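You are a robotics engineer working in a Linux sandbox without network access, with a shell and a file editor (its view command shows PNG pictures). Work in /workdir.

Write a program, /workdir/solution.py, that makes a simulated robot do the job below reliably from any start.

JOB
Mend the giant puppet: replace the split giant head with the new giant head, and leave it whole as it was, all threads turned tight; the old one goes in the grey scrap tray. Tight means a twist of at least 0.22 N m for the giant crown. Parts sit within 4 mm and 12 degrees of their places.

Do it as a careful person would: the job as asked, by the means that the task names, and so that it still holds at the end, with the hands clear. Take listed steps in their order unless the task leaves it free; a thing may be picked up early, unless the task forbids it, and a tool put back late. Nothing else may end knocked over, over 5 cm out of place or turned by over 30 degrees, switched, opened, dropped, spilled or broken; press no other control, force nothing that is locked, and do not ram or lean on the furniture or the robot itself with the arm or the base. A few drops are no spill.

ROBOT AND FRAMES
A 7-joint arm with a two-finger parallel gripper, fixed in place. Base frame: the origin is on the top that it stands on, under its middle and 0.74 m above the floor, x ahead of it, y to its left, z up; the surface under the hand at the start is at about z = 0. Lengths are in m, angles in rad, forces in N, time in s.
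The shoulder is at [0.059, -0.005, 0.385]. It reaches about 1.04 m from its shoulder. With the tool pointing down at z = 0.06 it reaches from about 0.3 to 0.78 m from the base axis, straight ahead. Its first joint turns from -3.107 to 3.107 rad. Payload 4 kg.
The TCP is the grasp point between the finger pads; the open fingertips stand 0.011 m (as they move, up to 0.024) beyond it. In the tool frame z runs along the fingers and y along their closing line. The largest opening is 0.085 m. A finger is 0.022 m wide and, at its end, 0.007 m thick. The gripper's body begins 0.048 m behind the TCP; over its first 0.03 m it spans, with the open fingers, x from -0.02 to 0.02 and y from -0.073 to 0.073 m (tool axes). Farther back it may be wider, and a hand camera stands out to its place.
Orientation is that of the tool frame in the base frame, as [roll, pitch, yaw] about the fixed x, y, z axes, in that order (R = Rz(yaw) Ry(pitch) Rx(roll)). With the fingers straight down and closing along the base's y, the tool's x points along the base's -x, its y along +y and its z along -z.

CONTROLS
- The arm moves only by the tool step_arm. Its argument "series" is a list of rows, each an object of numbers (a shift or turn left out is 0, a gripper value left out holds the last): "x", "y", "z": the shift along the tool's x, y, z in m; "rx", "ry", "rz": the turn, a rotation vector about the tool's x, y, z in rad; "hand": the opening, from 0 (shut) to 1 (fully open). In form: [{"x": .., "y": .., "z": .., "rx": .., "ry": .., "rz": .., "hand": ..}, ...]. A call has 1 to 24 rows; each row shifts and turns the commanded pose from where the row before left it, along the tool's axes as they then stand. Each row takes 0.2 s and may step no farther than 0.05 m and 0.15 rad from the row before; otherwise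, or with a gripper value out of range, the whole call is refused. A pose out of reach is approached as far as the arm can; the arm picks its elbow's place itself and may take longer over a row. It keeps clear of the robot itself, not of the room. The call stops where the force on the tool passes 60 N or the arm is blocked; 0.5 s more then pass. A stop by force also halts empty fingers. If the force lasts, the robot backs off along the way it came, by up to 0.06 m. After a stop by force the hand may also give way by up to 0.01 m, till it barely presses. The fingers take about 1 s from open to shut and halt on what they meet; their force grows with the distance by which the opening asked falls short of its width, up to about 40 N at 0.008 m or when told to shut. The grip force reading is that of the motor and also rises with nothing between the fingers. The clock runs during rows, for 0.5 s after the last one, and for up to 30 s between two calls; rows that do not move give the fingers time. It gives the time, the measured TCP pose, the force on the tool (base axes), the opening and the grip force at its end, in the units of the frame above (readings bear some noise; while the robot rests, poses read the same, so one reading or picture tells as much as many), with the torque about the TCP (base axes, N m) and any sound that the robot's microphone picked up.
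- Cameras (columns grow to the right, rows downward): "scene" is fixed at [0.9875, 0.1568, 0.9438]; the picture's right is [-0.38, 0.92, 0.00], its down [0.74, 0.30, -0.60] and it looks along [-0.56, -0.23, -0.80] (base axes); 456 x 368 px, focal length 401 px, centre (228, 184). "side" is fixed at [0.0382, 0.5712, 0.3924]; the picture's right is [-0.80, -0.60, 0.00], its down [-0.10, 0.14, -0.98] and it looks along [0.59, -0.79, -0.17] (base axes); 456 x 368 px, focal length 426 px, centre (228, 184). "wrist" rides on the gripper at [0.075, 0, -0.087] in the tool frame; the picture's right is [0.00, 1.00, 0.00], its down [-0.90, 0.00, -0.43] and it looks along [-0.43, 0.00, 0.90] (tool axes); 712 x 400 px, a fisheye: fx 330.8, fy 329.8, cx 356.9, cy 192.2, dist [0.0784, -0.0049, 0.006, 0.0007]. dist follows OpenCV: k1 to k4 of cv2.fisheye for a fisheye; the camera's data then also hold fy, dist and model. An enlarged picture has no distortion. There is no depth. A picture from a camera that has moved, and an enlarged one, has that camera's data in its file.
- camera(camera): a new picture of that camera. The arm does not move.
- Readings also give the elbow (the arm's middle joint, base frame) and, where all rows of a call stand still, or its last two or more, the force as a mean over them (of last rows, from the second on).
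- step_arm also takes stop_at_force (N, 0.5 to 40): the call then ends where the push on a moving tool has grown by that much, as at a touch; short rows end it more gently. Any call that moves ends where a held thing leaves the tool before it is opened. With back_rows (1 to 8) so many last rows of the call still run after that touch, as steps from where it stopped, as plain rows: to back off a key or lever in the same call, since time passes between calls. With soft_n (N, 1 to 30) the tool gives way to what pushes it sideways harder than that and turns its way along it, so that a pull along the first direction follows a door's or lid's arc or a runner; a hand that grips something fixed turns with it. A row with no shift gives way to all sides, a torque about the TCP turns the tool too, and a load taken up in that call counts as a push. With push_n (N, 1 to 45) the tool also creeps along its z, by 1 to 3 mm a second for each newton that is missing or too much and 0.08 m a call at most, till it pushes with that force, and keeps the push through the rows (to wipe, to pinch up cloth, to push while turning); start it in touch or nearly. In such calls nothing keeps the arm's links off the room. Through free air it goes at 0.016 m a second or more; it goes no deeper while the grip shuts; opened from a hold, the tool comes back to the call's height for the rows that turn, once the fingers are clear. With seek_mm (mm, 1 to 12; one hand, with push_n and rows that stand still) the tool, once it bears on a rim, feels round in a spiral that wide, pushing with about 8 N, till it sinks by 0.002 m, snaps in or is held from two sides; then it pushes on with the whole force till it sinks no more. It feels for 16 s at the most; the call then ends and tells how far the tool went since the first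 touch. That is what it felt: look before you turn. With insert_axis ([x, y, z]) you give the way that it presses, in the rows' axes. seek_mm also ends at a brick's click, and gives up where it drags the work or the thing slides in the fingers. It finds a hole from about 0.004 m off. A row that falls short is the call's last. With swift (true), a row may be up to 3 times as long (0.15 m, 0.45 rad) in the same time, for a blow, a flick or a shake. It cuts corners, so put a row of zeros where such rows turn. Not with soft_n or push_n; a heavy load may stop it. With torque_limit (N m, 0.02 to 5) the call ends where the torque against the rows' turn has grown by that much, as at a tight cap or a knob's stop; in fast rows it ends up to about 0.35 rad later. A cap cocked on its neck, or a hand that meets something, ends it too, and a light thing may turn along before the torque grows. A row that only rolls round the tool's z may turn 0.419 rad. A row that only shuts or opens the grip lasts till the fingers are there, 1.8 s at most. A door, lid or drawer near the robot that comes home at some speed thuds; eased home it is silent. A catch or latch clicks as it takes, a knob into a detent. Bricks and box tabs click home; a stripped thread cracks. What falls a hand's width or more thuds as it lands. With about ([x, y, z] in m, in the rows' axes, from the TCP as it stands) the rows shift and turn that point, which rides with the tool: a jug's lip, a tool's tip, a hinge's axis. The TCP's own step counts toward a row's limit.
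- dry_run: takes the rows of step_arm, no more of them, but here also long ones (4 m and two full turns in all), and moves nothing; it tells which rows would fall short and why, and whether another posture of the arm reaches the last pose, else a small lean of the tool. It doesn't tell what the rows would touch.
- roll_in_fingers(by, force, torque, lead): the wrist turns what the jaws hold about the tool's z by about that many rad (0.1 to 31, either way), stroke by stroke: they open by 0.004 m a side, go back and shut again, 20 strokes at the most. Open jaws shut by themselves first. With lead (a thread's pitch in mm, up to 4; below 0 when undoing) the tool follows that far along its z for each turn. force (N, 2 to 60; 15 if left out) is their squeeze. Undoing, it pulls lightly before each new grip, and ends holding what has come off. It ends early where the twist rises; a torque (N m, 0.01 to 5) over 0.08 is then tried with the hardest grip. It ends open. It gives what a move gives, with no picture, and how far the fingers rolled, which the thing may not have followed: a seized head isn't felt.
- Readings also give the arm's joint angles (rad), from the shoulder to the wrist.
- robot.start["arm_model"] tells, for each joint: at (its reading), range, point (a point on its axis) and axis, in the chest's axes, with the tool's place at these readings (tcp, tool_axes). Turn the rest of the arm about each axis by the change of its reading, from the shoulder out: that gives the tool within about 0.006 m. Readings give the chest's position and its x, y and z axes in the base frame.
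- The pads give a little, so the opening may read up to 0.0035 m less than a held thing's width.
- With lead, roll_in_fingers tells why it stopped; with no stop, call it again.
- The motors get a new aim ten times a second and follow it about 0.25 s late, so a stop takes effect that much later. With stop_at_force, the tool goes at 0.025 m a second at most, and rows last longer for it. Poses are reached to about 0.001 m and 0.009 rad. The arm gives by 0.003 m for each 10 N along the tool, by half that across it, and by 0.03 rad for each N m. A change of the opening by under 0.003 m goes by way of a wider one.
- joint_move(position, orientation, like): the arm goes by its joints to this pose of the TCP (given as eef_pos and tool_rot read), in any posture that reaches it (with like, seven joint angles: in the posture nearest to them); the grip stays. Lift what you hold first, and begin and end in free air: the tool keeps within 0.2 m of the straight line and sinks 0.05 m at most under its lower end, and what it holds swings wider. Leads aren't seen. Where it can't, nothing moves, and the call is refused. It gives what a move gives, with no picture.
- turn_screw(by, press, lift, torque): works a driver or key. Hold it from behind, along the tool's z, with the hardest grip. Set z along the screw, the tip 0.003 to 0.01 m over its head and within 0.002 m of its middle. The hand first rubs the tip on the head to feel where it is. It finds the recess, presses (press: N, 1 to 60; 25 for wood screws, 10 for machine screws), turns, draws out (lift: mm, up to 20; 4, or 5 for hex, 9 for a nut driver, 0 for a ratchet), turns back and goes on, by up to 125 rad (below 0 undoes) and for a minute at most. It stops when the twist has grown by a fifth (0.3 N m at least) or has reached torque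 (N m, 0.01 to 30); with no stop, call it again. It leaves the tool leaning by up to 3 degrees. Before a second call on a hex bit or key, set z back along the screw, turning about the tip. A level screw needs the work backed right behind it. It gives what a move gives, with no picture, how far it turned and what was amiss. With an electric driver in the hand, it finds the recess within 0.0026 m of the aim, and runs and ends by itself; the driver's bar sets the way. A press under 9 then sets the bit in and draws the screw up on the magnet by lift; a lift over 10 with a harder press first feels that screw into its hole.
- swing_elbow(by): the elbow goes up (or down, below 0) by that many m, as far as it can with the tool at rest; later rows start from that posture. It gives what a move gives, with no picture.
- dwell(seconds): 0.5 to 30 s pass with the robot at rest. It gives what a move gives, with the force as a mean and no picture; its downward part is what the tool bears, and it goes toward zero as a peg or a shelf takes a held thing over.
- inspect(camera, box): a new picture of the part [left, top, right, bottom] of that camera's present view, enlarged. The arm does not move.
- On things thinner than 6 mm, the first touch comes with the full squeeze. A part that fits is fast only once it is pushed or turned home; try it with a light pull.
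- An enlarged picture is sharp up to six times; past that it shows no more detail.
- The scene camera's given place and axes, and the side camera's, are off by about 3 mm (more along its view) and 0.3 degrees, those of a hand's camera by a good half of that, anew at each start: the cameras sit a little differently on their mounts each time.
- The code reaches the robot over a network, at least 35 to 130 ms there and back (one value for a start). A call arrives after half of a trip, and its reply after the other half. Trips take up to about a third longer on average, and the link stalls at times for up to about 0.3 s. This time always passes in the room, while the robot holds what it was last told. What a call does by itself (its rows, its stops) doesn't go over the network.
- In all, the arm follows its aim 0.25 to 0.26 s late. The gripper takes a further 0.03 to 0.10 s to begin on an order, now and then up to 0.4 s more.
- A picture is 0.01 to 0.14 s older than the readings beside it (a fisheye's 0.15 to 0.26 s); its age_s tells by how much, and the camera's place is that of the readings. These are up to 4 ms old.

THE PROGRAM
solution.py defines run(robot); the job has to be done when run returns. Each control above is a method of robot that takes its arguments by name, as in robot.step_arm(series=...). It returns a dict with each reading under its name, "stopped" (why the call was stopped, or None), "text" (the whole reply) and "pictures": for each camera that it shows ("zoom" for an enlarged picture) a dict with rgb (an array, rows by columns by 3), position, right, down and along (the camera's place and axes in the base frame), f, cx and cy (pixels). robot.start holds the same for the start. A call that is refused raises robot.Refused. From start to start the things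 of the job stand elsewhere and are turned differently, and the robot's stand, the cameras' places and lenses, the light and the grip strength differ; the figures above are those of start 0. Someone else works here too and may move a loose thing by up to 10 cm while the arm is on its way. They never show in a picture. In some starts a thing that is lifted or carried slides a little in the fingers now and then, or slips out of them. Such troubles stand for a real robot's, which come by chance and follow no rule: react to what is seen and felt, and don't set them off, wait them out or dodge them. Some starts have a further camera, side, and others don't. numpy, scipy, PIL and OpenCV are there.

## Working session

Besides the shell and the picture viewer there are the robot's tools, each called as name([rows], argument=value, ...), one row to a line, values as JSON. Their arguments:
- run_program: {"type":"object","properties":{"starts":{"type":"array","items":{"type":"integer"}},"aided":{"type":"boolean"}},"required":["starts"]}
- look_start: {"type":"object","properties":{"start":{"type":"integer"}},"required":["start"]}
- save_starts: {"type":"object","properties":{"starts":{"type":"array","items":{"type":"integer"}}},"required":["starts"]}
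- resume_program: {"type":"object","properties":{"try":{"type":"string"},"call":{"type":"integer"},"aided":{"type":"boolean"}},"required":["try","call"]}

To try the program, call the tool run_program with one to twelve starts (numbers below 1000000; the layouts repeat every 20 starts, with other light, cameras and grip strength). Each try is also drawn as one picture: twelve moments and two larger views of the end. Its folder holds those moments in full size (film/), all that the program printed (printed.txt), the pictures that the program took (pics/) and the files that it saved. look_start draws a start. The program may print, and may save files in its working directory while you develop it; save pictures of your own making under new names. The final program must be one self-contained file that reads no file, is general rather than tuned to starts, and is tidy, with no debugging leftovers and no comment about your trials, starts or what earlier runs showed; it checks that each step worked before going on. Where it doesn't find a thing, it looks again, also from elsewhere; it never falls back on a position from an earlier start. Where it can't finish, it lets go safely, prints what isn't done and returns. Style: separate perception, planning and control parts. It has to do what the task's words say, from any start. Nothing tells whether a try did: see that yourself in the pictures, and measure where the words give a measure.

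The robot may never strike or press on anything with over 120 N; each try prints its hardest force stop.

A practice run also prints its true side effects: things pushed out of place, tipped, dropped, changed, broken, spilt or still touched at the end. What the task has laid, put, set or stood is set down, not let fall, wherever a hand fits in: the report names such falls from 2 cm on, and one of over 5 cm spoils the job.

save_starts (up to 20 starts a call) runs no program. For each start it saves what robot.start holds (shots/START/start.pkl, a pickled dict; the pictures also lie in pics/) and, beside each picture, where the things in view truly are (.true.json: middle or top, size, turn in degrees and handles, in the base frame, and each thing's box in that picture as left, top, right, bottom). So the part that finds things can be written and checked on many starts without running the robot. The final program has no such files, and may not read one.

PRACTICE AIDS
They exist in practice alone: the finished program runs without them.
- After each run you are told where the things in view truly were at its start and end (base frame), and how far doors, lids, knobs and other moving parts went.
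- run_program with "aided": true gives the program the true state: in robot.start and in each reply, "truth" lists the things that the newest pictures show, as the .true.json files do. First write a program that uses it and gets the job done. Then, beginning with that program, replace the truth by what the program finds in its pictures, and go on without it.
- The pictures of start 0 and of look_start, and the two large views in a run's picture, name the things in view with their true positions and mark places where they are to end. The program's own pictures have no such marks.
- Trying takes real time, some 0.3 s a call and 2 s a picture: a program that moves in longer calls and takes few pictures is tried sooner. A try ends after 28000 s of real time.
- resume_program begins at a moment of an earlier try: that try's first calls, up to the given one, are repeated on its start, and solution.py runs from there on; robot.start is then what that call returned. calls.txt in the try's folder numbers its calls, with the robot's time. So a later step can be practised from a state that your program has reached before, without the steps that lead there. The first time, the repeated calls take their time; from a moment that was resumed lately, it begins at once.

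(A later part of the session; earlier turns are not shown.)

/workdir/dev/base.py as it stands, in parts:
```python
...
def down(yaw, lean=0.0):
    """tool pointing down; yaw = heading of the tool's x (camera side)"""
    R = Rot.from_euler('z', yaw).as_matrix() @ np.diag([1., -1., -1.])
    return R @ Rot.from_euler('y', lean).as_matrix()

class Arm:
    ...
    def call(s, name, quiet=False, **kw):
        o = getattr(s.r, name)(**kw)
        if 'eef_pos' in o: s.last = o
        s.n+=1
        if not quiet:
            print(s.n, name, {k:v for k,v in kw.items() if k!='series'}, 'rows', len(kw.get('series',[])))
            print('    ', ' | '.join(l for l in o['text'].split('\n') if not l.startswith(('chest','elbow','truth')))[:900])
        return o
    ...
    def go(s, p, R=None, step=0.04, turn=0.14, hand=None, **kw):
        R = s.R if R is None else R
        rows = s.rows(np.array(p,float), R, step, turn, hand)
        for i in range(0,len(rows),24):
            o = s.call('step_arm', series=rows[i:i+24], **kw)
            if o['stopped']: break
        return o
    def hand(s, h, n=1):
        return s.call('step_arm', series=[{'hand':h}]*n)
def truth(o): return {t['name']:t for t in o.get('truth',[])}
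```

run_program(starts=[0], aided=true)

```text
start 0: the program ran to its end; ended at 14 s after 16 calls; force stops 0; side effects: none; picture: runs/002_start0/film.png
truly, at the start (base frame, m): new giant head middle [0.43, 0.019, 0.036], turned -143.0 degrees; giant crown middle [0.493, -0.147, 0.208], turned 171.0 degrees; split giant head middle [0.494, -0.143, 0.148], turned 171.0 degrees; grey scrap tray top [0.744, -0.198, 0.004], turned 171.0 degrees
truly, at the end (base frame, m): new giant head middle [0.43, 0.019, 0.036], turned -143.0 degrees; giant crown middle [0.493, -0.147, 0.208], turned 171.0 degrees; split giant head middle [0.494, -0.143, 0.148], turned 171.0 degrees; grey scrap tray top [0.744, -0.198, 0.004], turned 171.0 degrees; blue paint tin middle [0.347, 0.202, 0.025], turned 175.0 degrees; grey scrap tray middle [0.744, -0.198, 0.018], turned 171.0 degrees; giant leaflet middle [0.45, -0.412, 0.133], turned 171.0 degrees
: 0.1 | joint angles: [0.414, 1.138, 2.143, 1.644, -1.035, 2.049, -3.053] | out of reach, approached as far as the arm can: row 11 (row 11: joint 6, 7 at its end (1 is at the shoulder); short by 0.006 m and 0.052 rad) | joints allow a turn about the tool's z of: [0.0, -6.283]
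5 camera {'camera': 'wrist'} rows 0
     taken
dict_keys(['stopped', 'text', 'taken', 'truth', 'pictures'])
6 inspect {'camera': 'wrist', 'box': [200, 100, 520, 330]} rows 0
     1.99 times; it has an f, cx and cy of its own
7 step_arm {} rows 3
     clock: 8.1 | eef_pos: [0.4446, -0.1408, 0.3828] | tool_rot: [3.14, 0.0, 1.723] | wrist_force: [0.0, -0.2, -0.2] | ft_torque: [-0.01, 0.02, -0.04] | width: 0.0854 | gripper_force: 0.0 | joint angles: [0.412, 1.145, 2.14, 1.651, -1.042, 2.044, -3.065] | out of reach, approached as far as the arm can: row 1 (row 1: joint 6, 7 at its end (1 is at the shoulder); short by 0.031 m and 0.105 rad) | joints allow a turn about the tool's z of: [0.0, -6.283]
8 camera {'camera': 'wrist'} rows 0
     taken
9 inspect {'camera': 'wrist', 'box': [280, 130, 440, 290]} rows 0
     4.28 times; it has an f, cx and cy of its own
10 step_arm {} rows 10
     clock: 10.7 | eef_pos: [0.4924, -0.145, 0.3017] | tool_rot: [-3.138, 0.003, 2.986] | wrist_force: [-0.6, -1.6, 0.3] | ft_torque: [0.02, -0.04, 0.0] | width: 0.0854 | gripper_force: 0.0 | joint angles: [0.469, 1.026, 1.702, 1.669, -1.018, 1.628, -2.046] | joints allow a turn about the tool's z of: [1.047, -6.283]
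11 camera {'camera': 'wrist'} rows 0
     taken
12 inspect {'camera': 'wrist', 'box': [280, 130, 440, 290]} rows 0
     4.28 times; it has an f, cx and cy of its own
13 step_arm {} rows 5
     clock: 12.4 | eef_pos: [0.4292, 0.0202, 0.3004] | tool_rot: [-3.138, 0.005, 2.983] | wrist_force: [0.6, 0.9, -0.3] | ft_torque: [-0.05, -0.02, -0.01] | width: 0.0854 | gripper_force: 0.1 | joint angles: [0.972, 1.059, 1.913, 1.944, -0.972, 1.66, -2.21] | joints allow a turn about the tool's z of: [1.047, -6.283]
14 step_arm {} rows 5
     clock: 14.0 | eef_pos: [0.4291, 0.0181, 0.1277] | tool_rot: [3.138, -0.009, 2.984] | wrist_force: [-0.1, 0.9, -0.5] | ft_torque: [-0.01, -0.03, 0.02] | width: 0.0854 | gripper_force: 0.1 | joint angles: [0.888, 1.333, 1.592, 2.136, -1.353, 1.47, -2.059] | joints allow a turn about the tool's z of: [1.047, -6.283]
15 camera {'camera': 'wrist'} rows 0
     taken
16 inspect {'camera': 'wrist', 'box': [280, 130, 440, 290]} rows 0
     4.28 times; it has an f, cx and cy of its own
```

```bash
cd /workdir; ls runs/002_start0 runs/002_start0/pics; cat runs/002_start0/printed.txt | head -20; cat runs/002_start0/calls.txt; cat runs/002_start0/pics/*zoom*.json
```

```text
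runs/002_start0:
calls.txt
film
film.png
pics
printed.txt
solution.py

runs/002_start0/pics:
000_scene.json
000_scene.png
000_side.json
000_side.png
000_wrist.json
000_wrist.png
001_zoom.json
001_zoom.png
002_zoom.json
002_zoom.png
003_zoom.json
003_zoom.png
006_wrist.json
006_wrist.png
007_zoom.json
007_zoom.png
009_wrist.json
009_wrist.png
010_zoom.json
010_zoom.png
012_wrist.json
012_wrist.png
013_zoom.json
013_zoom.png
017_wrist.json
017_wrist.png
018_zoom.json
018_zoom.png
[{'name': 'new giant head', 'centre': [0.43, 0.019, 0.036], 'size': [0.052, 0.068, 0.072], 'yaw': -143.0, 'tilt': 0, 'foot_top_z': [0.0, 0.072]}, {'name': 'giant crown', 'centre': [0.493, -0.147, 0.208], 'size': [0.044, 0.044, 0.048], 'yaw': 171.0, 'tilt': 0, 'foot_top_z': [0.184, 0.232]}, {'name': 'split giant head', 'centre': [0.494, -0.143, 0.148], 'size': [0.052, 0.068, 0.072], 'yaw': 171.0, 'tilt': 0, 'foot_top_z': [0.112, 0.184]}, {'name': 'grey scrap tray', 'top': [0.744, -0.198, 0.004], 'size': [0.156, 0.126], 'yaw': 171.0}]
1 inspect {'camera': 'side', 'box': [265, 150, 435, 305]} rows 0
     2.37 times; it has an f, cx and cy of its own
2 inspect {'camera': 'side', 'box': [225, 180, 305, 260]} rows 0
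     4.60 times; it has an f, cx and cy of its own
3 inspect {'camera': 'side', 'box': [200, 280, 275, 350]} rows 0
     5.26 times; it has an f, cx and cy of its own
4 step_arm {} rows 13
     clock: 6.4 | eef_pos: [0.4435, -0.1399, 0.3867] | tool_rot: [3.14, 0.0, 1.737] | wrist_force: [-0.1, 1.0, -0.1] | ft_torque: [0.01, -0.01, -0.01] | width: 0.0854 | gripper_force: 0.1 | joint angles: [0.414, 1.138, 2.143, 1.644, -1.035, 2.049, -3.053] | out of reach, approached as far as the arm can: row 11 (row 11: joint 6, 7 at its end (1 is at the shoulder); short by 0.006 m and 0.052 rad) | joints allow a turn about the tool's z of: [0.0, -6.283]
5 camera {'camera': 'wrist'} rows 0
     taken
dict_keys(['stopped', 'text', 'taken', 'truth', 'pictures'])
6 inspect {'camera': 'wrist', 'box': [200, 100, 520, 330]} rows 0
     1.99 times; it has an f, cx and cy of its own
7 step_arm {} rows 3
     clock: 8.1 | eef_pos: [0.4446, -0.1408, 0.3828] | tool_rot: [3.14, 0.0, 1.723] | wrist_force: [0.0, -0.2, -0.2] | ft_torque: [-0.01, 0.02, -0.04] | width: 0.0854 | gripper_force: 0.0 | joint angles: [0.412, 1.145, 2.14, 1.651, -1.042, 2.044, -3.065] | out of reach, approached as far as the arm can: row 1 (row 1: joint 6, 7 at its end (1 is at the shoulder); short by 0.031 m and 0.105 rad) | joints allow a turn about the tool's z of: [0.0, -6.283]
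8 camera {'camera': 'wrist'} rows 0
     taken
9 inspect {'camera': 'wrist', 'box': [280, 130, 440, 290]} rows 0
     4.28 times; it has an f, cx and cy of its own
1 0.1 s inspect
2 0.1 s inspect
3 0.2 s inspect
4 6.4 s step_arm
5 6.4 s camera
6 6.5 s inspect
7 8.1 s step_arm
8 8.1 s camera
9 8.2 s inspect
10 10.7 s step_arm
11 10.8 s camera
12 10.8 s inspect
13 12.4 s step_arm
14 14.0 s step_arm
15 14.0 s camera
16 14.1 s inspect
{"position": [0.0382, 0.5712, 0.3924], "right": [-0.8024, -0.5968, 0.0], "down": [-0.1038, 0.1395, -0.9848], "along": [0.5878, -0.7901, -0.1739], "f": 1011.8, "cx": -61.7, "cy": 80.7, "age_s": 0.049}{"position": [0.0382, 0.5712, 0.3924], "right": [-0.8024, -0.5968, 0.0], "down": [-0.1038, 0.1395, -0.9848], "along": [0.5878, -0.7901, -0.1739], "f": 1960.4, "cx": 57.8, "cy": 18.4, "age_s": 0.033}{"position": [0.0382, 0.5712, 0.3924], "right": [-0.8024, -0.5968, 0.0], "down": [-0.1038, 0.1395, -0.9848], "along": [0.5878, -0.7901, -0.1739], "f": 2240.5, "cx": 178.1, "cy": -504.7, "age_s": 0.05}{"position": [0.4308, -0.0661, 0.4735], "right": [0.9862, 0.1659, 0.0008], "down": [0.1494, -0.8901, 0.4308], "along": [0.0722, -0.4247, -0.9024], "f": 658.2, "cx": 348.1, "cy": 301.9, "age_s": 0.243}{"position": [0.4325, -0.0667, 0.4694], "right": [0.9884, 0.1521, 0.0021], "down": [0.1363, -0.8918, 0.4313], "along": [0.0674, -0.426, -0.9023], "f": 1416.6, "cx": 341.6, "cy": 274.5, "age_s": 0.232}{"position": [0.4185, -0.1329, 0.3874], "right": [0.155, 0.9879, -0.0016], "down": [0.8914, -0.1391, 0.4315], "along": [0.426, -0.0683, -0.9021], "f": 1416.6, "cx": 341.6, "cy": 274.5, "age_s": 0.255}{"position": [0.3551, 0.0292, 0.2152], "right": [0.1551, 0.9879, 0.004], "down": [0.8945, -0.142, 0.4239], "along": [0.4194, -0.0622, -0.9057], "f": 1416.6, "cx": 341.6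, "cy": 274.5, "age_s": 0.237}
```

View /workdir/runs/002_start0/film.png

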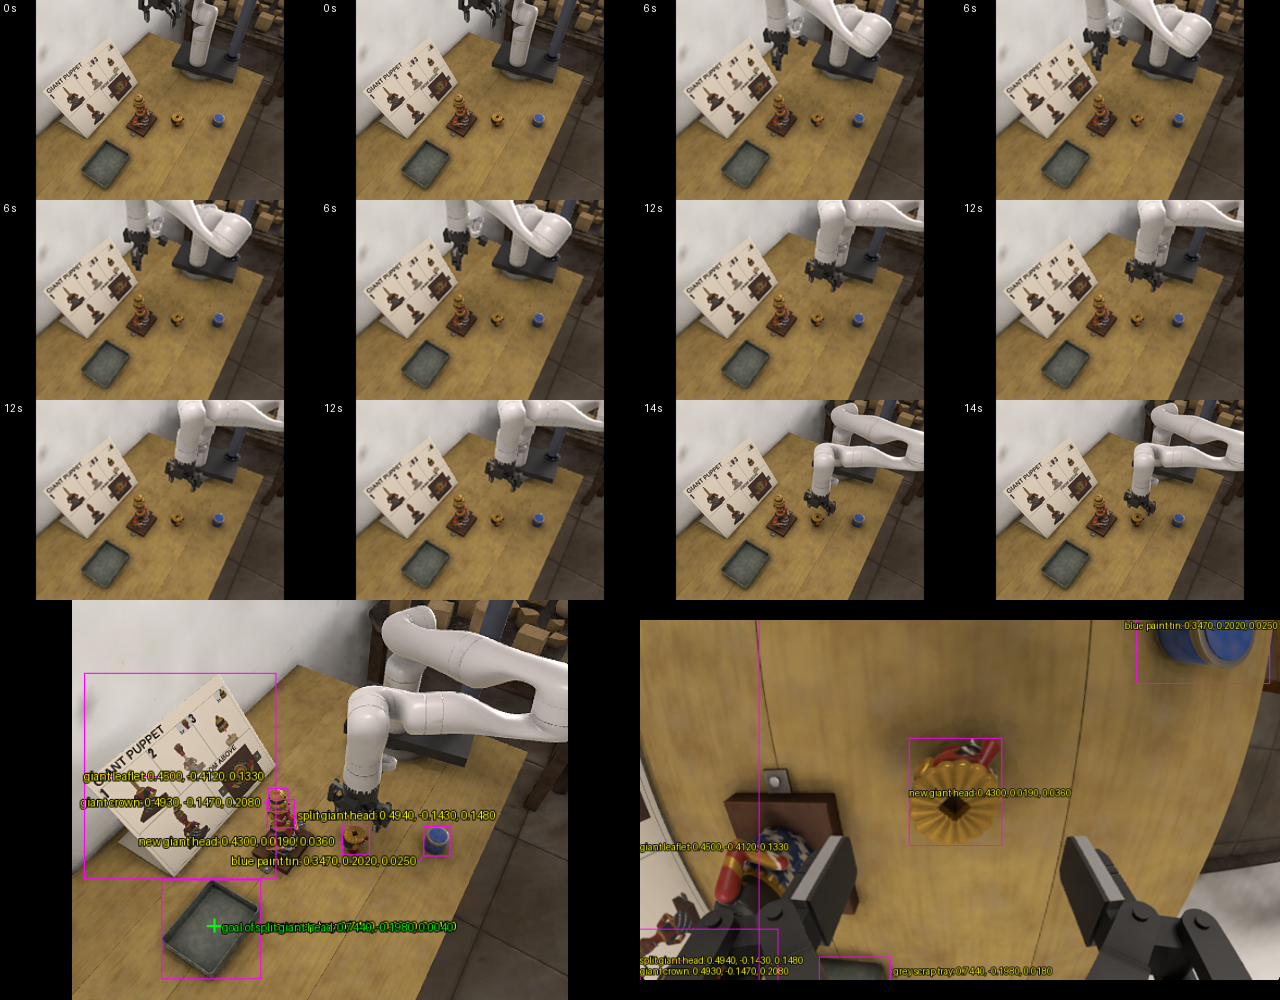

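```bash
cd /workdir; cat > dev/mont.py <<'E'
import sys,cv2,numpy as np
out=sys.argv[1]; n=int(sys.argv[2]); sc=float(sys.argv[3])
ims=[]
for f in sys.argv[4:]:
    i=cv2.imread(f); i=cv2.resize(i,None,fx=sc,fy=sc,interpolation=cv2.INTER_CUBIC if sc>1 else cv2.INTER_AREA)
    cv2.putText(i,'/'.join(f.split('/')[-3::2]),(3,12),0,.4,(0,255,255),1); ims.append(i)
H=max(i.shape[0] for i in ims);W=max(i.shape[1] for i in ims)
ims=[cv2.copyMakeBorder(i,0,H-i.shape[0],0,W-i.shape[1],0) for i in ims]
while len(ims)%n: ims.append(ims[0]*0)
cv2.imwrite(out,np.vstack([np.hstack(ims[i:i+n]) for i in range(0,len(ims),n)]))
E
python3 dev/mont.py dev/m.png 3 1.4 runs/002_start0/pics/{001,002,003,007,013,018}_zoom.png
```

```text
(no output)
```

View /workdir/dev/m.png

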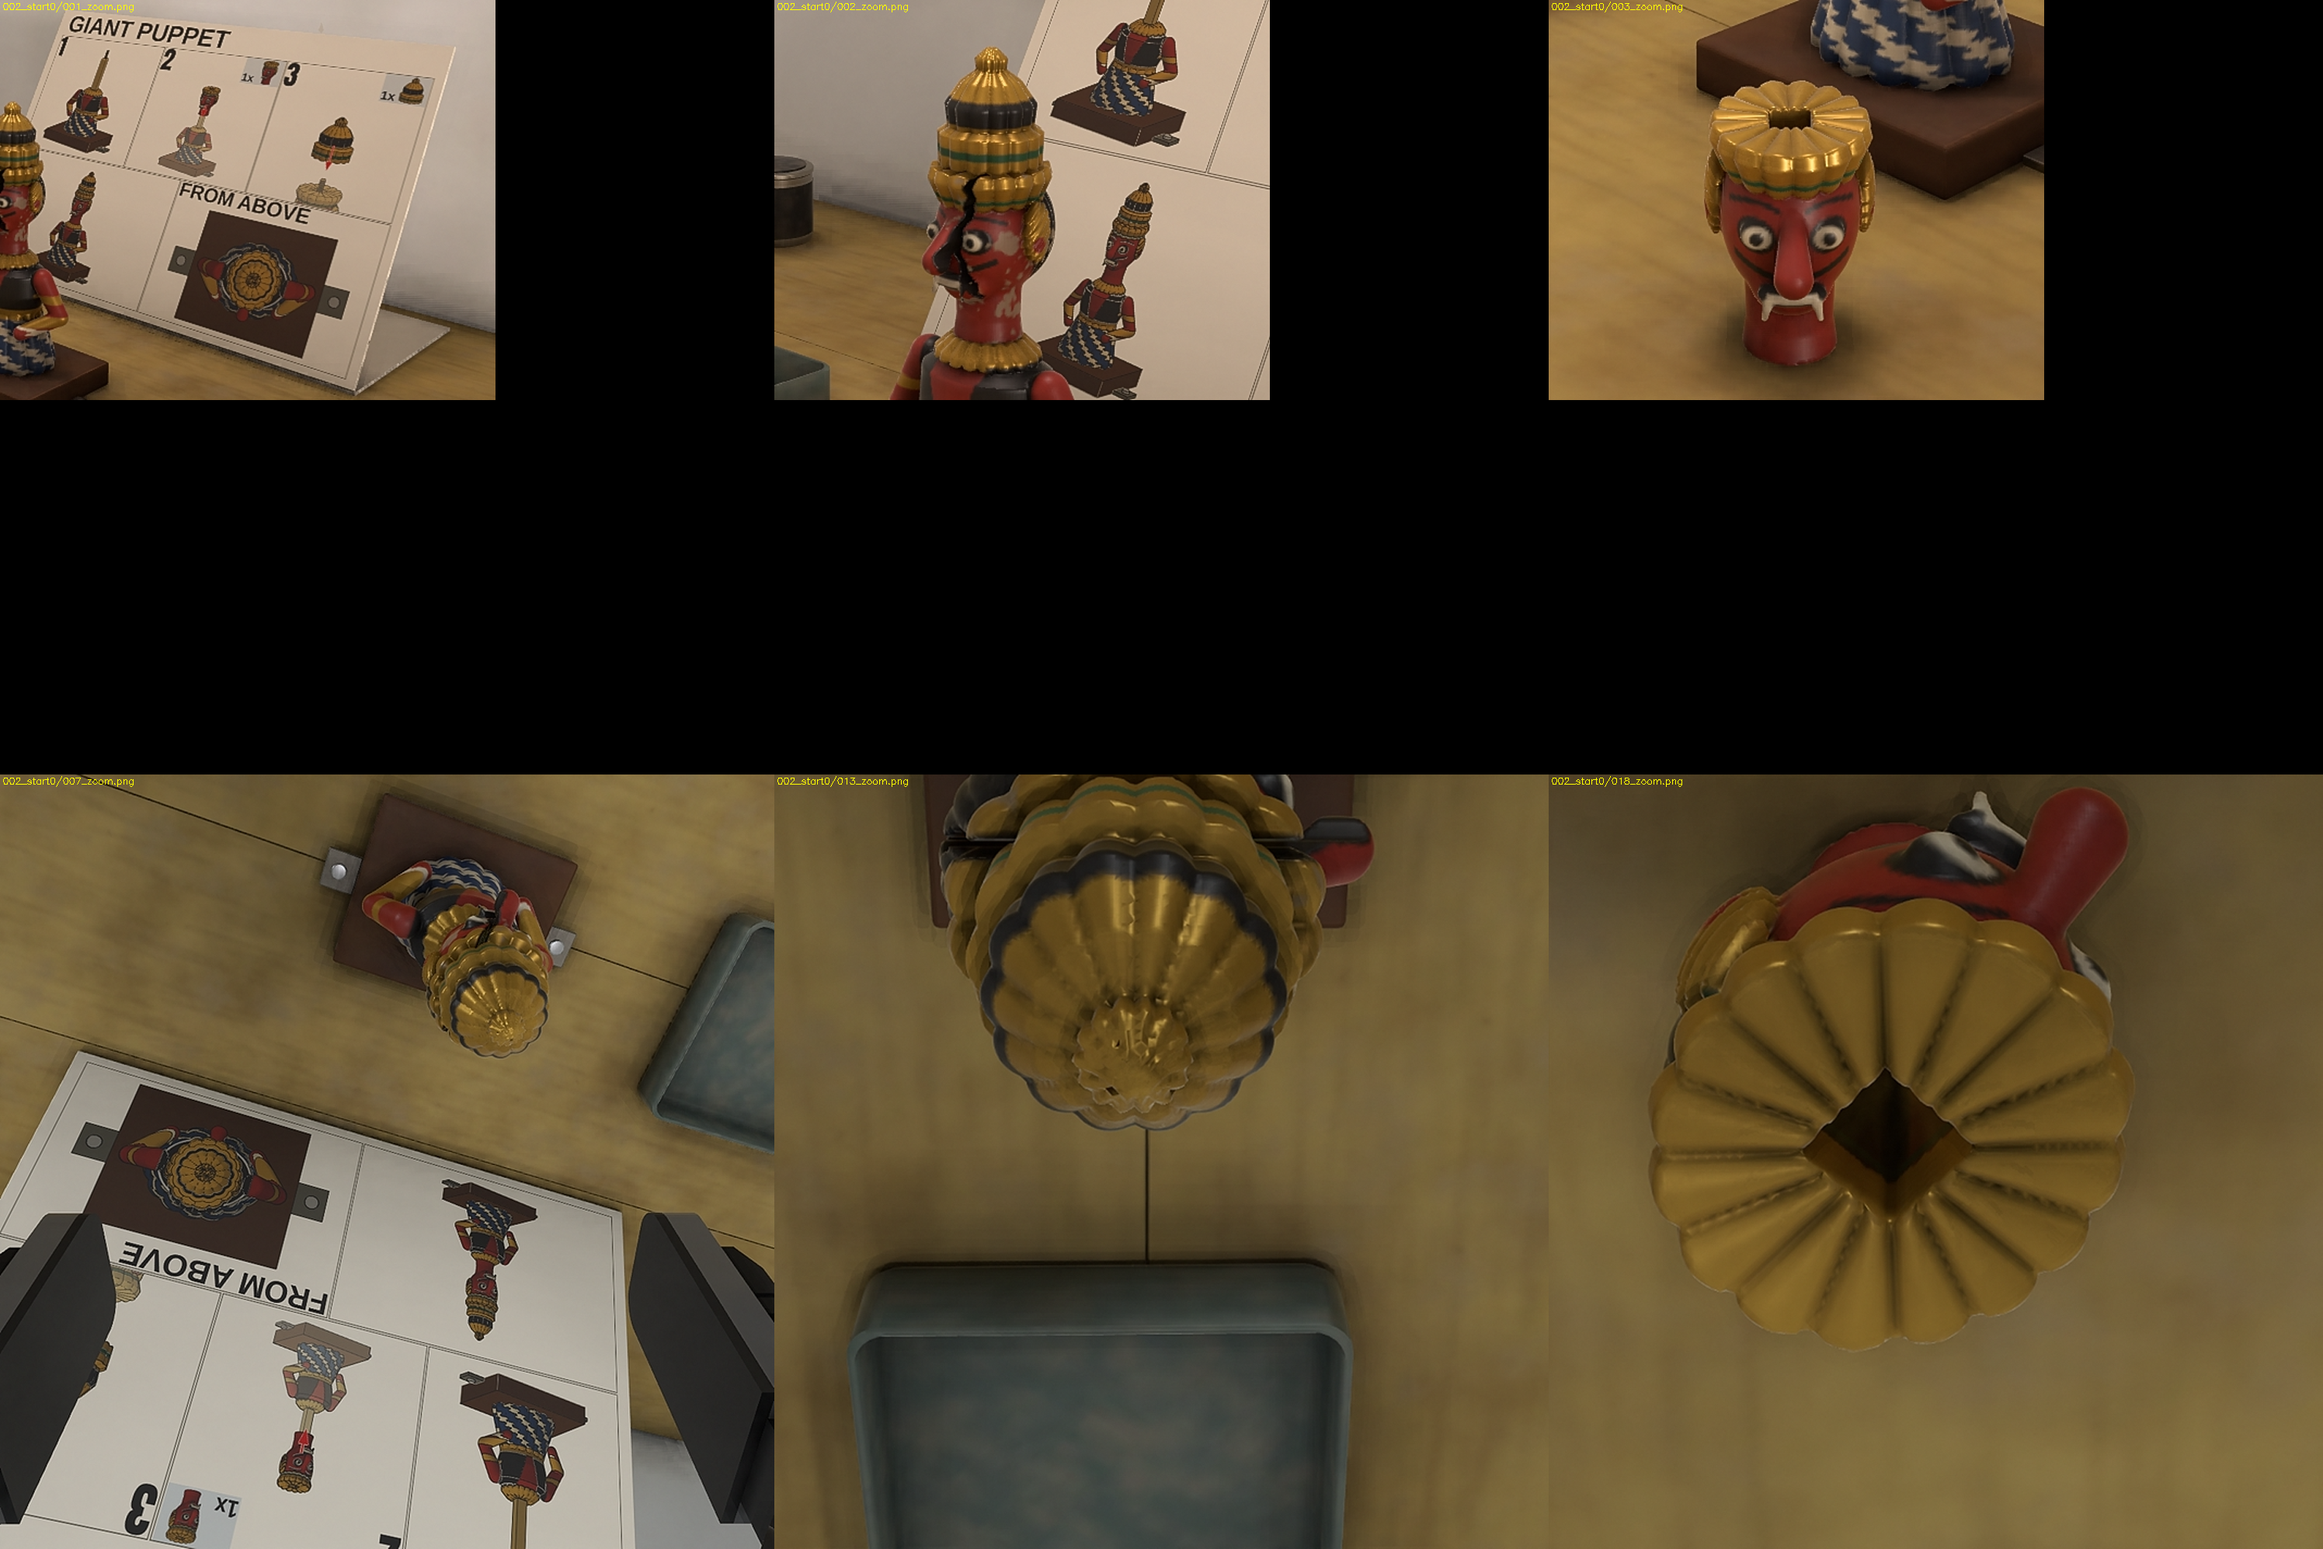

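```bash
cd /workdir; python3 - <<'E'
import pickle
for s in range(20):
    d=pickle.load(open(f'shots/{s}/start.pkl','rb'))
    w=d['pictures']['wrist']
    from scipy.spatial.transform import Rotation as Rot
    import numpy as np
    R=Rot.from_euler('xyz',d['tool_rot']).as_matrix()
    print(s,d['joint angles'],np.round(R.T@(w['position']-d['eef_pos']),4),np.round(R.T@w['along'],3),w['f'],w['cx'],w['cy'],np.round(w['dist'],3),list(d['pictures']))
E
cat >> dev/base.py <<'E'
def wrap(a): return (a+np.pi)%(2*np.pi)-np.pi
def yaw_of(R): return np.arctan2(R[1,0],R[0,0])
def travel(a,p,yaw,lean=0.0,hand=None,step=0.04):
    """move with the wrist turning the way that keeps joint 7 in range"""
    p=np.array(p,float); p0=a.p; y0=yaw_of(a.R); q7=a.last['joint angles'][6]
    h0=np.arctan2(p0[1],p0[0]-0.06); h1=np.arctan2(p[1],p[0]-0.06)
    dh=wrap(h1-h0)
    q7n=wrap(q7+(yaw-y0)-dh)
    dy=q7n-q7+dh
    n=max(1,int(np.ceil(max(np.linalg.norm(p-p0)/step,(abs(dy)+abs(lean)+0.02)/0.14))))
    tilt0=Rot.from_matrix(down(y0).T@a.R).as_rotvec(); tilt1=np.array([0,lean,0])
    rows=[];Rp=a.R
    for i in range(1,n+1):
        t=i/n
        Rn=down(y0+dy*t)@Rot.from_rotvec(tilt0*(1-t)+tilt1*t).as_matrix()
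        row=dict(zip(['x','y','z','rx','ry','rz'],map(float,list(Rp.T@(p-p0)/n)+list(Rot.from_matrix(Rp.T@Rn).as_rotvec()))))
        if hand is not None: row['hand']=hand
        rows.append(row);Rp=Rn
    for i in range(0,n,24): o=a.call('step_arm',series=rows[i:i+24])
    return o
E
cat dev/base.py > solution.py; cat >> solution.py <<'E'
def run(robot):
    a = Arm(robot)
    T = truth(robot.start)
    c = np.array(T['giant crown']['centre'])
    y=np.radians(-9)
    travel(a,[c[0],c[1],0.40],y)
    a.go([c[0],c[1],0.28],down(y))
    a.call('step_arm',series=[{}])
    a.call('step_arm',series=[{}])
    a.go([c[0],c[1],0.28],down(y))
    a.go([c[0],c[1],0.28],down(y))
    a.call('step_arm',series=[{'x':0.001}])
    a.call('step_arm',series=[{'x':-0.001}])
    a.call('inspect', camera='wrist', box=[280,130,440,290])
    a.go([c[0],c[1],0.209],down(y),step=0.02)
    a.go([c[0],c[1],0.209],down(y))
    a.hand(0.0)
    a.call('inspect', camera='side', box=[225,160,305,240])
    a.call('camera', camera='wrist')
    for i in range(4):
        o=a.call('step_arm',series=[{'rz':-0.05}])
    for i in range(4):
        o=a.call('step_arm',series=[{'rz':-0.3}]*2)
        print(truth(o).get('giant crown'))
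    a.call('inspect', camera='side', box=[225,160,305,240])
    o=a.call('roll_in_fingers',by=-20,lead=-2,force=30)
    print(o.keys())
    o=a.call('inspect', camera='side', box=[225,160,305,240])
    print(o['truth'])
E
```

```text
0 [-0.251, 0.009, 0.079, 1.524, 0.0, 1.609, -2.812] [ 0.0751  0.0002 -0.0867] [-0.43  -0.     0.903] 330.8 356.9 192.2 [ 0.078 -0.005  0.006  0.001] ['scene', 'wrist', 'side']
1 [-0.806, 0.651, -1.45, 1.518, 0.646, 1.538, 2.505] [ 0.0754 -0.     -0.0864] [-0.43  -0.     0.903] 330.8 356.9 192.2 [ 0.078 -0.005  0.006  0.001] ['scene', 'wrist', 'side']
2 [-0.82, 0.504, -1.778, 1.625, 0.494, 1.623, 2.182] [ 0.0751  0.     -0.0865] [-0.43  -0.001  0.903] 330.8 356.9 192.2 [ 0.078 -0.005  0.006  0.001] ['scene', 'wrist', 'side']
3 [-1.922, 0.206, 0.08, 1.539, -0.017, 1.398, -1.138] [ 0.0748  0.0001 -0.0863] [-0.43  -0.001  0.903] 330.8 356.9 192.2 [ 0.078 -0.005  0.006  0.001] ['scene', 'wrist', 'side']
4 [0.417, 0.374, 0.74, 1.375, -0.25, 1.487, -2.833] [ 0.0752  0.0001 -0.0867] [-0.432 -0.     0.902] 330.8 356.9 192.2 [ 0.078 -0.005  0.006  0.001] ['scene', 'wrist', 'side']
5 [1.869, -0.62, 1.134, 1.583, 0.572, 1.808, 2.473] [ 0.0756  0.0001 -0.0867] [-0.431 -0.     0.902] 330.8 356.9 192.2 [ 0.078 -0.005  0.006  0.001] ['scene', 'wrist', 'side']
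6 [-1.04, 0.215, 0.384, 1.326, -0.08, 1.616, -1.73] [ 0.0749  0.0003 -0.0867] [-0.43  -0.     0.903] 330.8 356.9 192.2 [ 0.078 -0.005  0.006  0.001] ['scene', 'wrist', 'side']
7 [-1.129, 0.086, 0.096, 1.51, -0.009, 1.548, -1.916] [ 0.0749  0.0001 -0.0866] [-0.429 -0.001  0.903] 330.8 356.9 192.2 [ 0.078 -0.005  0.006  0.001] ['scene', 'wrist', 'side']
8 [-0.906, 0.192, 0.08, 1.593, -0.016, 1.356, -2.154] [ 0.0748 -0.     -0.0864] [-0.43  -0.001  0.903] 330.8 356.9 192.2 [ 0.078 -0.005  0.006  0.001] ['scene', 'wrist', 'side']
9 [-0.773, 0.279, 0.407, 1.388, -0.11, 1.497, -1.969] [ 0.0753 -0.0001 -0.0865] [-0.429 -0.     0.903] 330.8 356.9 192.2 [ 0.078 -0.005  0.006  0.001] ['scene', 'wrist', 'side']
10 [2.047, -0.707, 1.342, 1.688, 0.686, 1.628, 2.414] [ 0.0751  0.0004 -0.0871] [-0.43  -0.     0.903] 330.8 356.9 192.2 [ 0.078 -0.005  0.006  0.001] ['scene', 'wrist', 'side']
11 [-1.023, 0.068, 0.058, 1.52, -0.003, 1.553, -2.061] [ 0.075  -0.0003 -0.0866] [-0.431 -0.001  0.902] 330.8 356.9 192.2 [ 0.078 -0.005  0.006  0.001] ['scene', 'wrist', 'side']
12 [-0.017, 0.23, 0.583, 1.405, -0.126, 1.543, -2.55] [ 0.0749 -0.     -0.0866] [-0.43  -0.001  0.903] 330.8 356.9 192.2 [ 0.078 -0.005  0.006  0.001] ['scene', 'wrist', 'side']
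13 [-0.843, 0.461, -1.283, 1.435, 0.442, 1.566, 2.731] [ 0.0746 -0.0001 -0.0866] [-0.43   0.     0.903] 330.8 356.9 192.2 [ 0.078 -0.005  0.006  0.001] ['scene', 'wrist', 'side']
14 [-0.609, 0.265, 0.351, 1.388, -0.091, 1.506, -2.189] [ 0.075   0.0004 -0.0864] [-0.431 -0.     0.903] 330.8 356.9 192.2 [ 0.078 -0.005  0.006  0.001] ['scene', 'wrist', 'side']
15 [-0.466, 0.239, 0.365, 1.264, -0.086, 1.653, -2.328] [ 0.0747 -0.0003 -0.0866] [-0.431  0.001  0.903] 330.8 356.9 192.2 [ 0.078 -0.005  0.006  0.001] ['scene', 'wrist', 'side']
16 [0.188, 0.26, 0.82, 1.48, -0.19, 1.484, -2.51] [ 0.075   0.0003 -0.0865] [-0.431  0.     0.902] 330.8 356.9 192.2 [ 0.078 -0.005  0.006  0.001] ['scene', 'wrist', 'side']
17 [-0.81, 0.546, -1.37, 1.543, 0.536, 1.491, 2.567] [ 0.0749  0.0004 -0.0865] [-0.431  0.001  0.902] 330.8 356.9 192.2 [ 0.078 -0.005  0.006  0.001] ['scene', 'wrist', 'side']
18 [0.831, 0.707, 1.731, 1.62, -0.698, 1.637, -2.248] [ 0.075  -0.0002 -0.0868] [-0.431  0.002  0.902] 330.8 356.9 192.2 [ 0.078 -0.005  0.006  0.001] ['scene', 'wrist', 'side']
19 [-1.047, 0.291, 0.089, 1.475, -0.026, 1.375, -2.005] [ 0.0754 -0.0001 -0.0867] [-0.431 -0.001  0.903] 330.8 356.9 192.2 [ 0.078 -0.005  0.006  0.001] ['scene', 'wrist', 'side']
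```

run_program(starts=[0], aided=true)

```text
start 0: the program ran to its end; ended at 100 s after 25 calls; force stops 0; side effects: none; picture: runs/003_start0/film.png
truly, at the start (base frame, m): new giant head middle [0.43, 0.019, 0.036], turned -143.0 degrees; giant crown middle [0.493, -0.147, 0.208], turned 171.0 degrees; split giant head middle [0.494, -0.143, 0.148], turned 171.0 degrees; grey scrap tray top [0.744, -0.198, 0.004], turned 171.0 degrees
truly, at the end (base frame, m): new giant head middle [0.43, 0.019, 0.036], turned -143.0 degrees; giant crown middle [0.493, -0.147, 0.211], turned 14.0 degrees; split giant head middle [0.494, -0.143, 0.148], turned 171.0 degrees; grey scrap tray top [0.744, -0.198, 0.004], turned 171.0 degrees; giant leaflet middle [0.45, -0.412, 0.133], turned 171.0 degrees; grey scrap tray middle [0.744, -0.198, 0.018], turned 171.0 degrees; blue paint tin middle [0.347, 0.202, 0.025], turned 175.0 degrees
out the tool's z of: [6.283, -1.92]
{'name': 'giant crown', 'centre': [0.493, -0.147, 0.208], 'size': [0.044, 0.044, 0.048], 'yaw': -75.0, 'tilt': 0, 'foot_top_z': [0.184, 0.233]}
22 step_arm {} rows 2
     clock: 22.3 | eef_pos: [0.4936, -0.1471, 0.2098] | tool_rot: [3.14, 0.008, 2.443] | wrist_force: [5.8, -1.3, 1.2] | ft_torque: [0.07, -0.11, -0.02] | width: 0.0434 | gripper_force: 39.3 | joint angles: [-1.038, 1.274, -1.62, 1.737, 1.279, 1.566, 1.738] | joints allow a turn about the tool's z of: [6.283, -1.396]
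{'name': 'giant crown', 'centre': [0.493, -0.147, 0.209], 'size': [0.044, 0.044, 0.048], 'yaw': -40.0, 'tilt': 0, 'foot_top_z': [0.184, 0.233]}
23 inspect {'camera': 'side', 'box': [225, 160, 305, 240]} rows 0
     4.60 times; it has an f, cx and cy of its own
24 roll_in_fingers {'by': -20, 'lead': -2, 'force': 30} rows 0
     clock: 99.8 | eef_pos: [0.4924, -0.1469, 0.2133] | tool_rot: [-3.141, 0.002, -2.791] | wrist_force: [0.5, -0.8, -0.2] | mean force: [0.24, -0.23, 0.06] | ft_torque: [0.06, -0.01, 0.0] | width: 0.0636 | gripper_force: 0.0 | joint angles: [-1.002, 0.956, -1.225, 1.73, 0.97, 1.197, 2.991] | fingers rolled: -13.614 | strokes: 5
dict_keys(['stopped', 'text', 'clock', 'eef_pos', 'tool_rot', 'wrist_force', 'mean force', 'ft_torque', 'width', 'gripper_force', 'joint angles', 'elbow', 'chest position', 'chest axes', 'fingers rolled', 'strokes', 'truth', 'pictures'])
25 inspect {'camera': 'side', 'box': [225, 160, 305, 240]} rows 0
     4.60 times; it has an f, cx and cy of its own
[{'name': 'new giant head', 'centre': [0.43, 0.019, 0.036], 'size': [0.052, 0.068, 0.072], 'yaw': -143.0, 'tilt': 0, 'foot_top_z': [0.0, 0.072]}, {'name': 'giant crown', 'centre': [0.493, -0.147, 0.211], 'size': [0.044, 0.044, 0.048], 'yaw': 14.0, 'tilt': 0, 'foot_top_z': [0.187, 0.235]}, {'name': 'split giant head', 'centre': [0.494, -0.143, 0.148], 'size': [0.052, 0.068, 0.072], 'yaw': 171.0, 'tilt': 0, 'foot_top_z': [0.112, 0.184]}, {'name': 'grey scrap tray', 'top': [0.744, -0.198, 0.004], 'size': [0.156, 0.126], 'yaw': 171.0}, {'name': 'giant leaflet', 'centre': [0.45, -0.412, 0.133], 'size': [0.42, 0.193, 0.265], 'yaw': 171.0, 'tilt': 0, 'foot_top_z': [0.0, 0.265]}, {'name': 'grey scrap tray', 'centre': [0.744, -0.198, 0.018], 'size': [0.17, 0.14, 0.035], 'yaw': 171.0, 'tilt':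 0, 'foot_top_z': [0.0, 0.035]}, {'name': 'blue paint tin', 'centre': [0.347, 0.202, 0.025], 'size': [0.054, 0.054, 0.05], 'yaw': 175.0, 'tilt': 0, 'foot_top_z': [0.0, 0.05]}]
```

```bash
cd /workdir; d=$(ls -d runs/* | tail -1); echo $d; cat $d/printed.txt | sed 's/ | joint angles[^|]*//; s/ | joints allow[^|]*//' | cut -c1-420; ls $d/pics | grep zoom.png
```

```text
runs/003_start0
1 step_arm {} rows 22
     clock: 5.0 | eef_pos: [0.4932, -0.1468, 0.4] | tool_rot: [3.141, 0.002, -0.155] | wrist_force: [0.0, 1.0, 0.0] | ft_torque: [0.01, 0.0, -0.01] | width: 0.0854 | gripper_force: 0.1| joints allow a turn about the tool's z of: [4.189, -3.84]
2 step_arm {} rows 4
     clock: 6.4 | eef_pos: [0.4924, -0.1476, 0.2787] | tool_rot: [3.141, 0.004, -0.157] | wrist_force: [0.6, 0.0, -0.5] | ft_torque: [0.03, 0.02, 0.01] | width: 0.0854 | gripper_force: 0.0| joints allow a turn about the tool's z of: [4.189, -3.84]
3 step_arm {} rows 1
     clock: 7.1 | eef_pos: [0.4923, -0.1479, 0.2792] | tool_rot: [-3.142, 0.002, -0.159] | wrist_force: [0.4, -0.9, 0.1] | mean force: [-0.23, 0.02, -0.22] | ft_torque: [-0.05, -0.01, 0.0] | width: 0.0854 | gripper_force: 0.0| joints allow a turn about the tool's z of: [4.189, -3.84]
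4 step_arm {} rows 1
     clock: 7.9 | eef_pos: [0.4923, -0.1479, 0.2792] | tool_rot: [-3.142, 0.002, -0.159] | wrist_force: [-0.8, -0.3, -0.8] | mean force: [0.02, 0.2, -0.25] | ft_torque: [0.01, 0.02, -0.02] | width: 0.0854 | gripper_force: 0.2| joints allow a turn about the tool's z of: [4.189, -3.84]
5 step_arm {} rows 1
     clock: 8.6 | eef_pos: [0.4931, -0.1466, 0.2806] | tool_rot: [-3.142, 0.002, -0.157] | wrist_force: [0.1, -0.1, 0.5] | ft_torque: [-0.03, 0.05, 0.0] | width: 0.0854 | gripper_force: 0.0| joints allow a turn about the tool's z of: [4.189, -3.84]
6 step_arm {} rows 1
     clock: 9.4 | eef_pos: [0.4931, -0.1469, 0.2805] | tool_rot: [-3.136, -0.007, -0.159] | wrist_force: [0.0, -0.9, 0.0] | ft_torque: [0.02, 0.02, 0.02] | width: 0.0854 | gripper_force: 0.0| joints allow a turn about the tool's z of: [4.189, -3.84]
7 step_arm {} rows 1
     clock: 10.1 | eef_pos: [0.4941, -0.1473, 0.28] | tool_rot: [-3.137, -0.006, -0.157] | wrist_force: [0.4, 0.1, 0.0] | ft_torque: [-0.02, -0.01, 0.03] | width: 0.0854 | gripper_force: 0.0| joints allow a turn about the tool's z of: [4.189, -3.84]
8 step_arm {} rows 1
     clock: 10.9 | eef_pos: [0.4939, -0.147, 0.2808] | tool_rot: [-3.136, -0.007, -0.157] | wrist_force: [-0.4, 0.1, -0.5] | ft_torque: [-0.02, -0.02, 0.02] | width: 0.0854 | gripper_force: 0.1| joints allow a turn about the tool's z of: [4.189, -3.84]
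9 inspect {'camera': 'wrist', 'box': [280, 130, 440, 290]} rows 0
     4.28 times; it has an f, cx and cy of its own
10 step_arm {} rows 4
     clock: 12.3 | eef_pos: [0.4939, -0.1473, 0.2089] | tool_rot: [3.142, 0.0, -0.157] | wrist_force: [0.2, -0.1, 0.0] | ft_torque: [-0.01, -0.01, 0.02] | width: 0.0854 | gripper_force: 0.0| joints allow a turn about the tool's z of: [4.189, -3.84]
11 step_arm {} rows 1
     clock: 13.1 | eef_pos: [0.4929, -0.1465, 0.2099] | tool_rot: [3.142, -0.002, -0.157] | wrist_force: [-0.9, 0.2, 0.1] | ft_torque: [0.0, -0.01, -0.02] | width: 0.0854 | gripper_force: 0.0| joints allow a turn about the tool's z of: [4.189, -3.84]
12 step_arm {} rows 1
     clock: 15.1 | eef_pos: [0.4922, -0.1465, 0.2092] | tool_rot: [-3.141, 0.004, -0.157] | wrist_force: [-0.8, 3.9, 0.2] | mean force: [-0.74, 1.3, 0.48] | ft_torque: [-0.27, 0.02, 0.2] | width: 0.0434 | gripper_force: 38.7| joints allow a turn about the tool's z of: [4.189, -3.84]
13 inspect {'camera': 'side', 'box': [225, 160, 305, 240]} rows 0
     4.60 times; it has an f, cx and cy of its own
14 camera {'camera': 'wrist'} rows 0
     taken
15 step_arm {} rows 1
     clock: 16.0 | eef_pos: [0.4922, -0.1465, 0.2092] | tool_rot: [3.142, 0.0, -0.113] | wrist_force: [-0.2, -0.9, 0.0] | ft_torque: [0.42, -0.06, -0.18] | width: 0.0434 | gripper_force: 38.8| joints allow a turn about the tool's z of: [4.189, -3.84]
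16 step_arm {} rows 1
     clock: 16.8 | eef_pos: [0.4921, -0.1465, 0.2092] | tool_rot: [-3.141, 0.0, -0.063] | wrist_force: [-0.4, 0.5, 1.2] | ft_torque: [0.21, 0.05, 0.02] | width: 0.0434 | gripper_force: 39.0| joints allow a turn about the tool's z of: [4.363, -3.84]
17 step_arm {} rows 1
     clock: 17.5 | eef_pos: [0.4921, -0.1466, 0.2092] | tool_rot: [3.141, -0.002, -0.009] | wrist_force: [2.0, 0.4, -0.2] | ft_torque: [-0.14, 0.02, 0.05] | width: 0.0434 | gripper_force: 39.3| joints allow a turn about the tool's z of: [4.363, -3.665]
18 step_arm {} rows 1
     clock: 18.3 | eef_pos: [0.4921, -0.1466, 0.2092] | tool_rot: [-3.141, -0.002, 0.038] | wrist_force: [2.5, 0.3, -0.5] | ft_torque: [-0.1, 0.0, -0.06] | width: 0.0434 | gripper_force: 38.4| joints allow a turn about the tool's z of: [4.363, -3.665]
19 step_arm {} rows 2
     clock: 19.2 | eef_pos: [0.4923, -0.147, 0.2093] | tool_rot: [3.138, 0.005, 0.637] | wrist_force: [1.8, -1.9, -0.2] | ft_torque: [0.07, 0.0, -0.06] | width: 0.0434 | gripper_force: 38.6| joints allow a turn about the tool's z of: [5.061, -3.142]
{'name': 'giant crown', 'centre': [0.493, -0.147, 0.208], 'size': [0.044, 0.044, 0.048], 'yaw': -144.0, 'tilt': 0, 'foot_top_z': [0.184, 0.232]}
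20 step_arm {} rows 2
     clock: 20.2 | eef_pos: [0.4927, -0.1472, 0.2094] | tool_rot: [3.138, 0.009, 1.237] | wrist_force: [1.3, -1.6, 1.8] | ft_torque: [-0.16, -0.04, 0.02] | width: 0.0434 | gripper_force: 38.7| joints allow a turn about the tool's z of: [5.585, -2.443]
{'name': 'giant crown', 'centre': [0.493, -0.147, 0.208], 'size': [0.044, 0.044, 0.048], 'yaw': -109.0, 'tilt': 0, 'foot_top_z': [0.184, 0.232]}
21 step_arm {} rows 2
     clock: 21.2 | eef_pos: [0.4931, -0.1473, 0.2095] | tool_rot: [3.14, 0.007, 1.836] | wrist_force: [4.3, -0.5, 0.8] | ft_torque: [-0.05, -0.28, -0.02] | width: 0.0434 | gripper_force: 38.8| joints allow a turn about the tool's z of: [6.283, -1.92]
{'name': 'giant crown', 'centre': [0.493, -0.147, 0.208], 'size': [0.044, 0.044, 0.048], 'yaw': -75.0, 'tilt': 0, 'foot_top_z': [0.184, 0.233]}
22 step_arm {} rows 2
     clock: 22.3 | eef_pos: [0.4936, -0.1471, 0.2098] | tool_rot: [3.14, 0.008, 2.443] | wrist_force: [5.8, -1.3, 1.2] | ft_torque: [0.07, -0.11, -0.02] | width: 0.0434 | gripper_force: 39.3| joints allow a turn about the tool's z of: [6.283, -1.396]
{'name': 'giant crown', 'centre': [0.493, -0.147, 0.209], 'size': [0.044, 0.044, 0.048], 'yaw': -40.0, 'tilt': 0, 'foot_top_z': [0.184, 0.233]}
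23 inspect {'camera': 'side', 'box': [225, 160, 305, 240]} rows 0
     4.60 times; it has an f, cx and cy of its own
24 roll_in_fingers {'by': -20, 'lead': -2, 'force': 30} rows 0
     clock: 99.8 | eef_pos: [0.4924, -0.1469, 0.2133] | tool_rot: [-3.141, 0.002, -2.791] | wrist_force: [0.5, -0.8, -0.2] | mean force: [0.24, -0.23, 0.06] | ft_torque: [0.06, -0.01, 0.0] | width: 0.0636 | gripper_force: 0.0| fingers rolled: -13.614 | strokes: 5
dict_keys(['stopped', 'text', 'clock', 'eef_pos', 'tool_rot', 'wrist_force', 'mean force', 'ft_torque', 'width', 'gripper_force', 'joint angles', 'elbow', 'chest position', 'chest axes', 'fingers rolled', 'strokes', 'truth', 'pictures'])
25 inspect {'camera': 'side', 'box': [225, 160, 305, 240]} rows 0
     4.60 times; it has an f, cx and cy of its own
[{'name': 'new giant head', 'centre': [0.43, 0.019, 0.036], 'size': [0.052, 0.068, 0.072], 'yaw': -143.0, 'tilt': 0, 'foot_top_z': [0.0, 0.072]}, {'name': 'giant crown', 'centre': [0.493, -0.147, 0.211], 'size': [0.044, 0.044, 0.048], 'yaw': 14.0, 'tilt': 0, 'foot_top_z': [0.187, 0.235]}, {'name': 'split giant head', 'centre': [0.494, -0.143, 0.148], 'size': [0.052, 0.068, 0.072], 'yaw': 171.0, 'tilt': 0, 'foot_top_z
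011_zoom.png
015_zoom.png
027_zoom.png
030_zoom.png
```

```bash
cd /workdir; python3 dev/mont.py dev/m.png 3 1 runs/003_start0/pics/{015,030}_zoom.png runs/003_start0/pics/016_wrist.png
cat > dev/pr.sh <<'E'
d=${1:-$(ls -d /workdir/runs/* | tail -1)}; echo $d; cat $d/printed.txt | sed 's/ | joints allow[^|]*//; s/ | joint angles[^|]*//; s/wrist_force/F/; s/ft_torque/T/; s/gripper_force/g/; s/eef_pos/p/; s/tool_rot/r/' | cut -c1-${2:-420}
E
cat >> dev/base.py <<'E'
def tr(o,name):
    t=truth(o).get(name)
    print('   TRUE',name, t and (t['centre'],t['yaw'],t['tilt'],t['foot_top_z']))
E
cat dev/base.py > solution.py; cat >> solution.py <<'E'
def run(robot):
    a = Arm(robot)
    for i in range(4):
        o=a.call('roll_in_fingers',by=-12,lead=-1.25,force=30)
        o=a.call('camera', camera='side')
        tr(o,'giant crown')
        if a.last['width']<0.046: break
    a.go(a.p+[0,0,0.04],step=0.005,stop_at_force=10)
    o=a.call('inspect', camera='side', box=[225,150,305,230])
    tr(o,'giant crown')
E
```

```text
[ WARN:0@0.042] global loadsave.cpp:275 findDecoder imread_('runs/003_start0/pics/016_wrist.png'): can't open/read file: check file path/integrity
Traceback (most recent call last):
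  File "/workdir/dev/mont.py", line 5, in <module>
    i=cv2.imread(f); i=cv2.resize(i,None,fx=sc,fy=sc,interpolation=cv2.INTER_CUBIC if sc>1 else cv2.INTER_AREA)
                       ~~~~~~~~~~^^^^^^^^^^^^^^^^^^^^^^^^^^^^^^^^^^^^^^^^^^^^^^^^^^^^^^^^^^^^^^^^^^^^^^^^^^^^^^
cv2.error: OpenCV(4.12.0) /io/opencv/modules/imgproc/src/resize.cpp:4208: error: (-215:Assertion failed) !ssize.empty() in function 'resize'
```

resume_program(try="runs/003_start0", call=24, aided=true)

```text
start 0: the program ran to its end; ended at 154 s after 4 calls; force stops 0; side effects: giant crown is still touched; picture: runs/004_start0/film.png
truly, at the start (base frame, m): new giant head middle [0.43, 0.019, 0.036], turned -143.0 degrees; giant crown middle [0.493, -0.147, 0.208], turned 171.0 degrees; split giant head middle [0.494, -0.143, 0.148], turned 171.0 degrees; grey scrap tray top [0.744, -0.198, 0.004], turned 171.0 degrees
truly, at the end (base frame, m): new giant head middle [0.43, 0.019, 0.036], turned -143.0 degrees; giant crown middle [0.493, -0.147, 0.258], turned -175.0 degrees; split giant head middle [0.494, -0.143, 0.148], turned 171.0 degrees; grey scrap tray top [0.744, -0.198, 0.004], turned 171.0 degrees; giant leaflet middle [0.45, -0.412, 0.133], turned 171.0 degrees; grey scrap tray middle [0.744, -0.198, 0.018], turned 171.0 degrees; blue paint tin middle [0.347, 0.202, 0.025], turned 175.0 degrees
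1 roll_in_fingers {'by': -12, 'lead': -1.25, 'force': 30} rows 0
     clock: 151.8 | eef_pos: [0.4933, -0.1464, 0.2213] | tool_rot: [-3.133, 0.005, -2.981] | wrist_force: [0.2, -0.2, -0.2] | ft_torque: [-0.01, -0.01, -0.01] | width: 0.0433 | gripper_force: 38.6 | joint angles: [-0.937, 0.822, -1.038, 1.728, 0.81, 1.075, 2.923] | fingers rolled: -9.25 | strokes: 4 | stopped: it has come off its thread and is still held
2 camera {'camera': 'side'} rows 0
     taken
   TRUE giant crown ([0.493, -0.146, 0.217], -175.0, 0, [0.193, 0.241])
3 step_arm {'stop_at_force': 10} rows 8
     clock: 154.0 | eef_pos: [0.4928, -0.1473, 0.2622] | tool_rot: [-3.133, 0.005, -2.981] | wrist_force: [0.1, 0.2, -1.1] | ft_torque: [-0.01, -0.03, 0.0] | width: 0.0433 | gripper_force: 39.4 | joint angles: [-0.984, 0.801, -1.152, 1.676, 0.791, 1.196, 2.936] | joints allow a turn about the tool's z of: [6.283, -0.349]
4 inspect {'camera': 'side', 'box': [225, 150, 305, 230]} rows 0
     4.60 times; it has an f, cx and cy of its own
   TRUE giant crown ([0.493, -0.147, 0.258], -175.0, 0, [0.234, 0.282])
```

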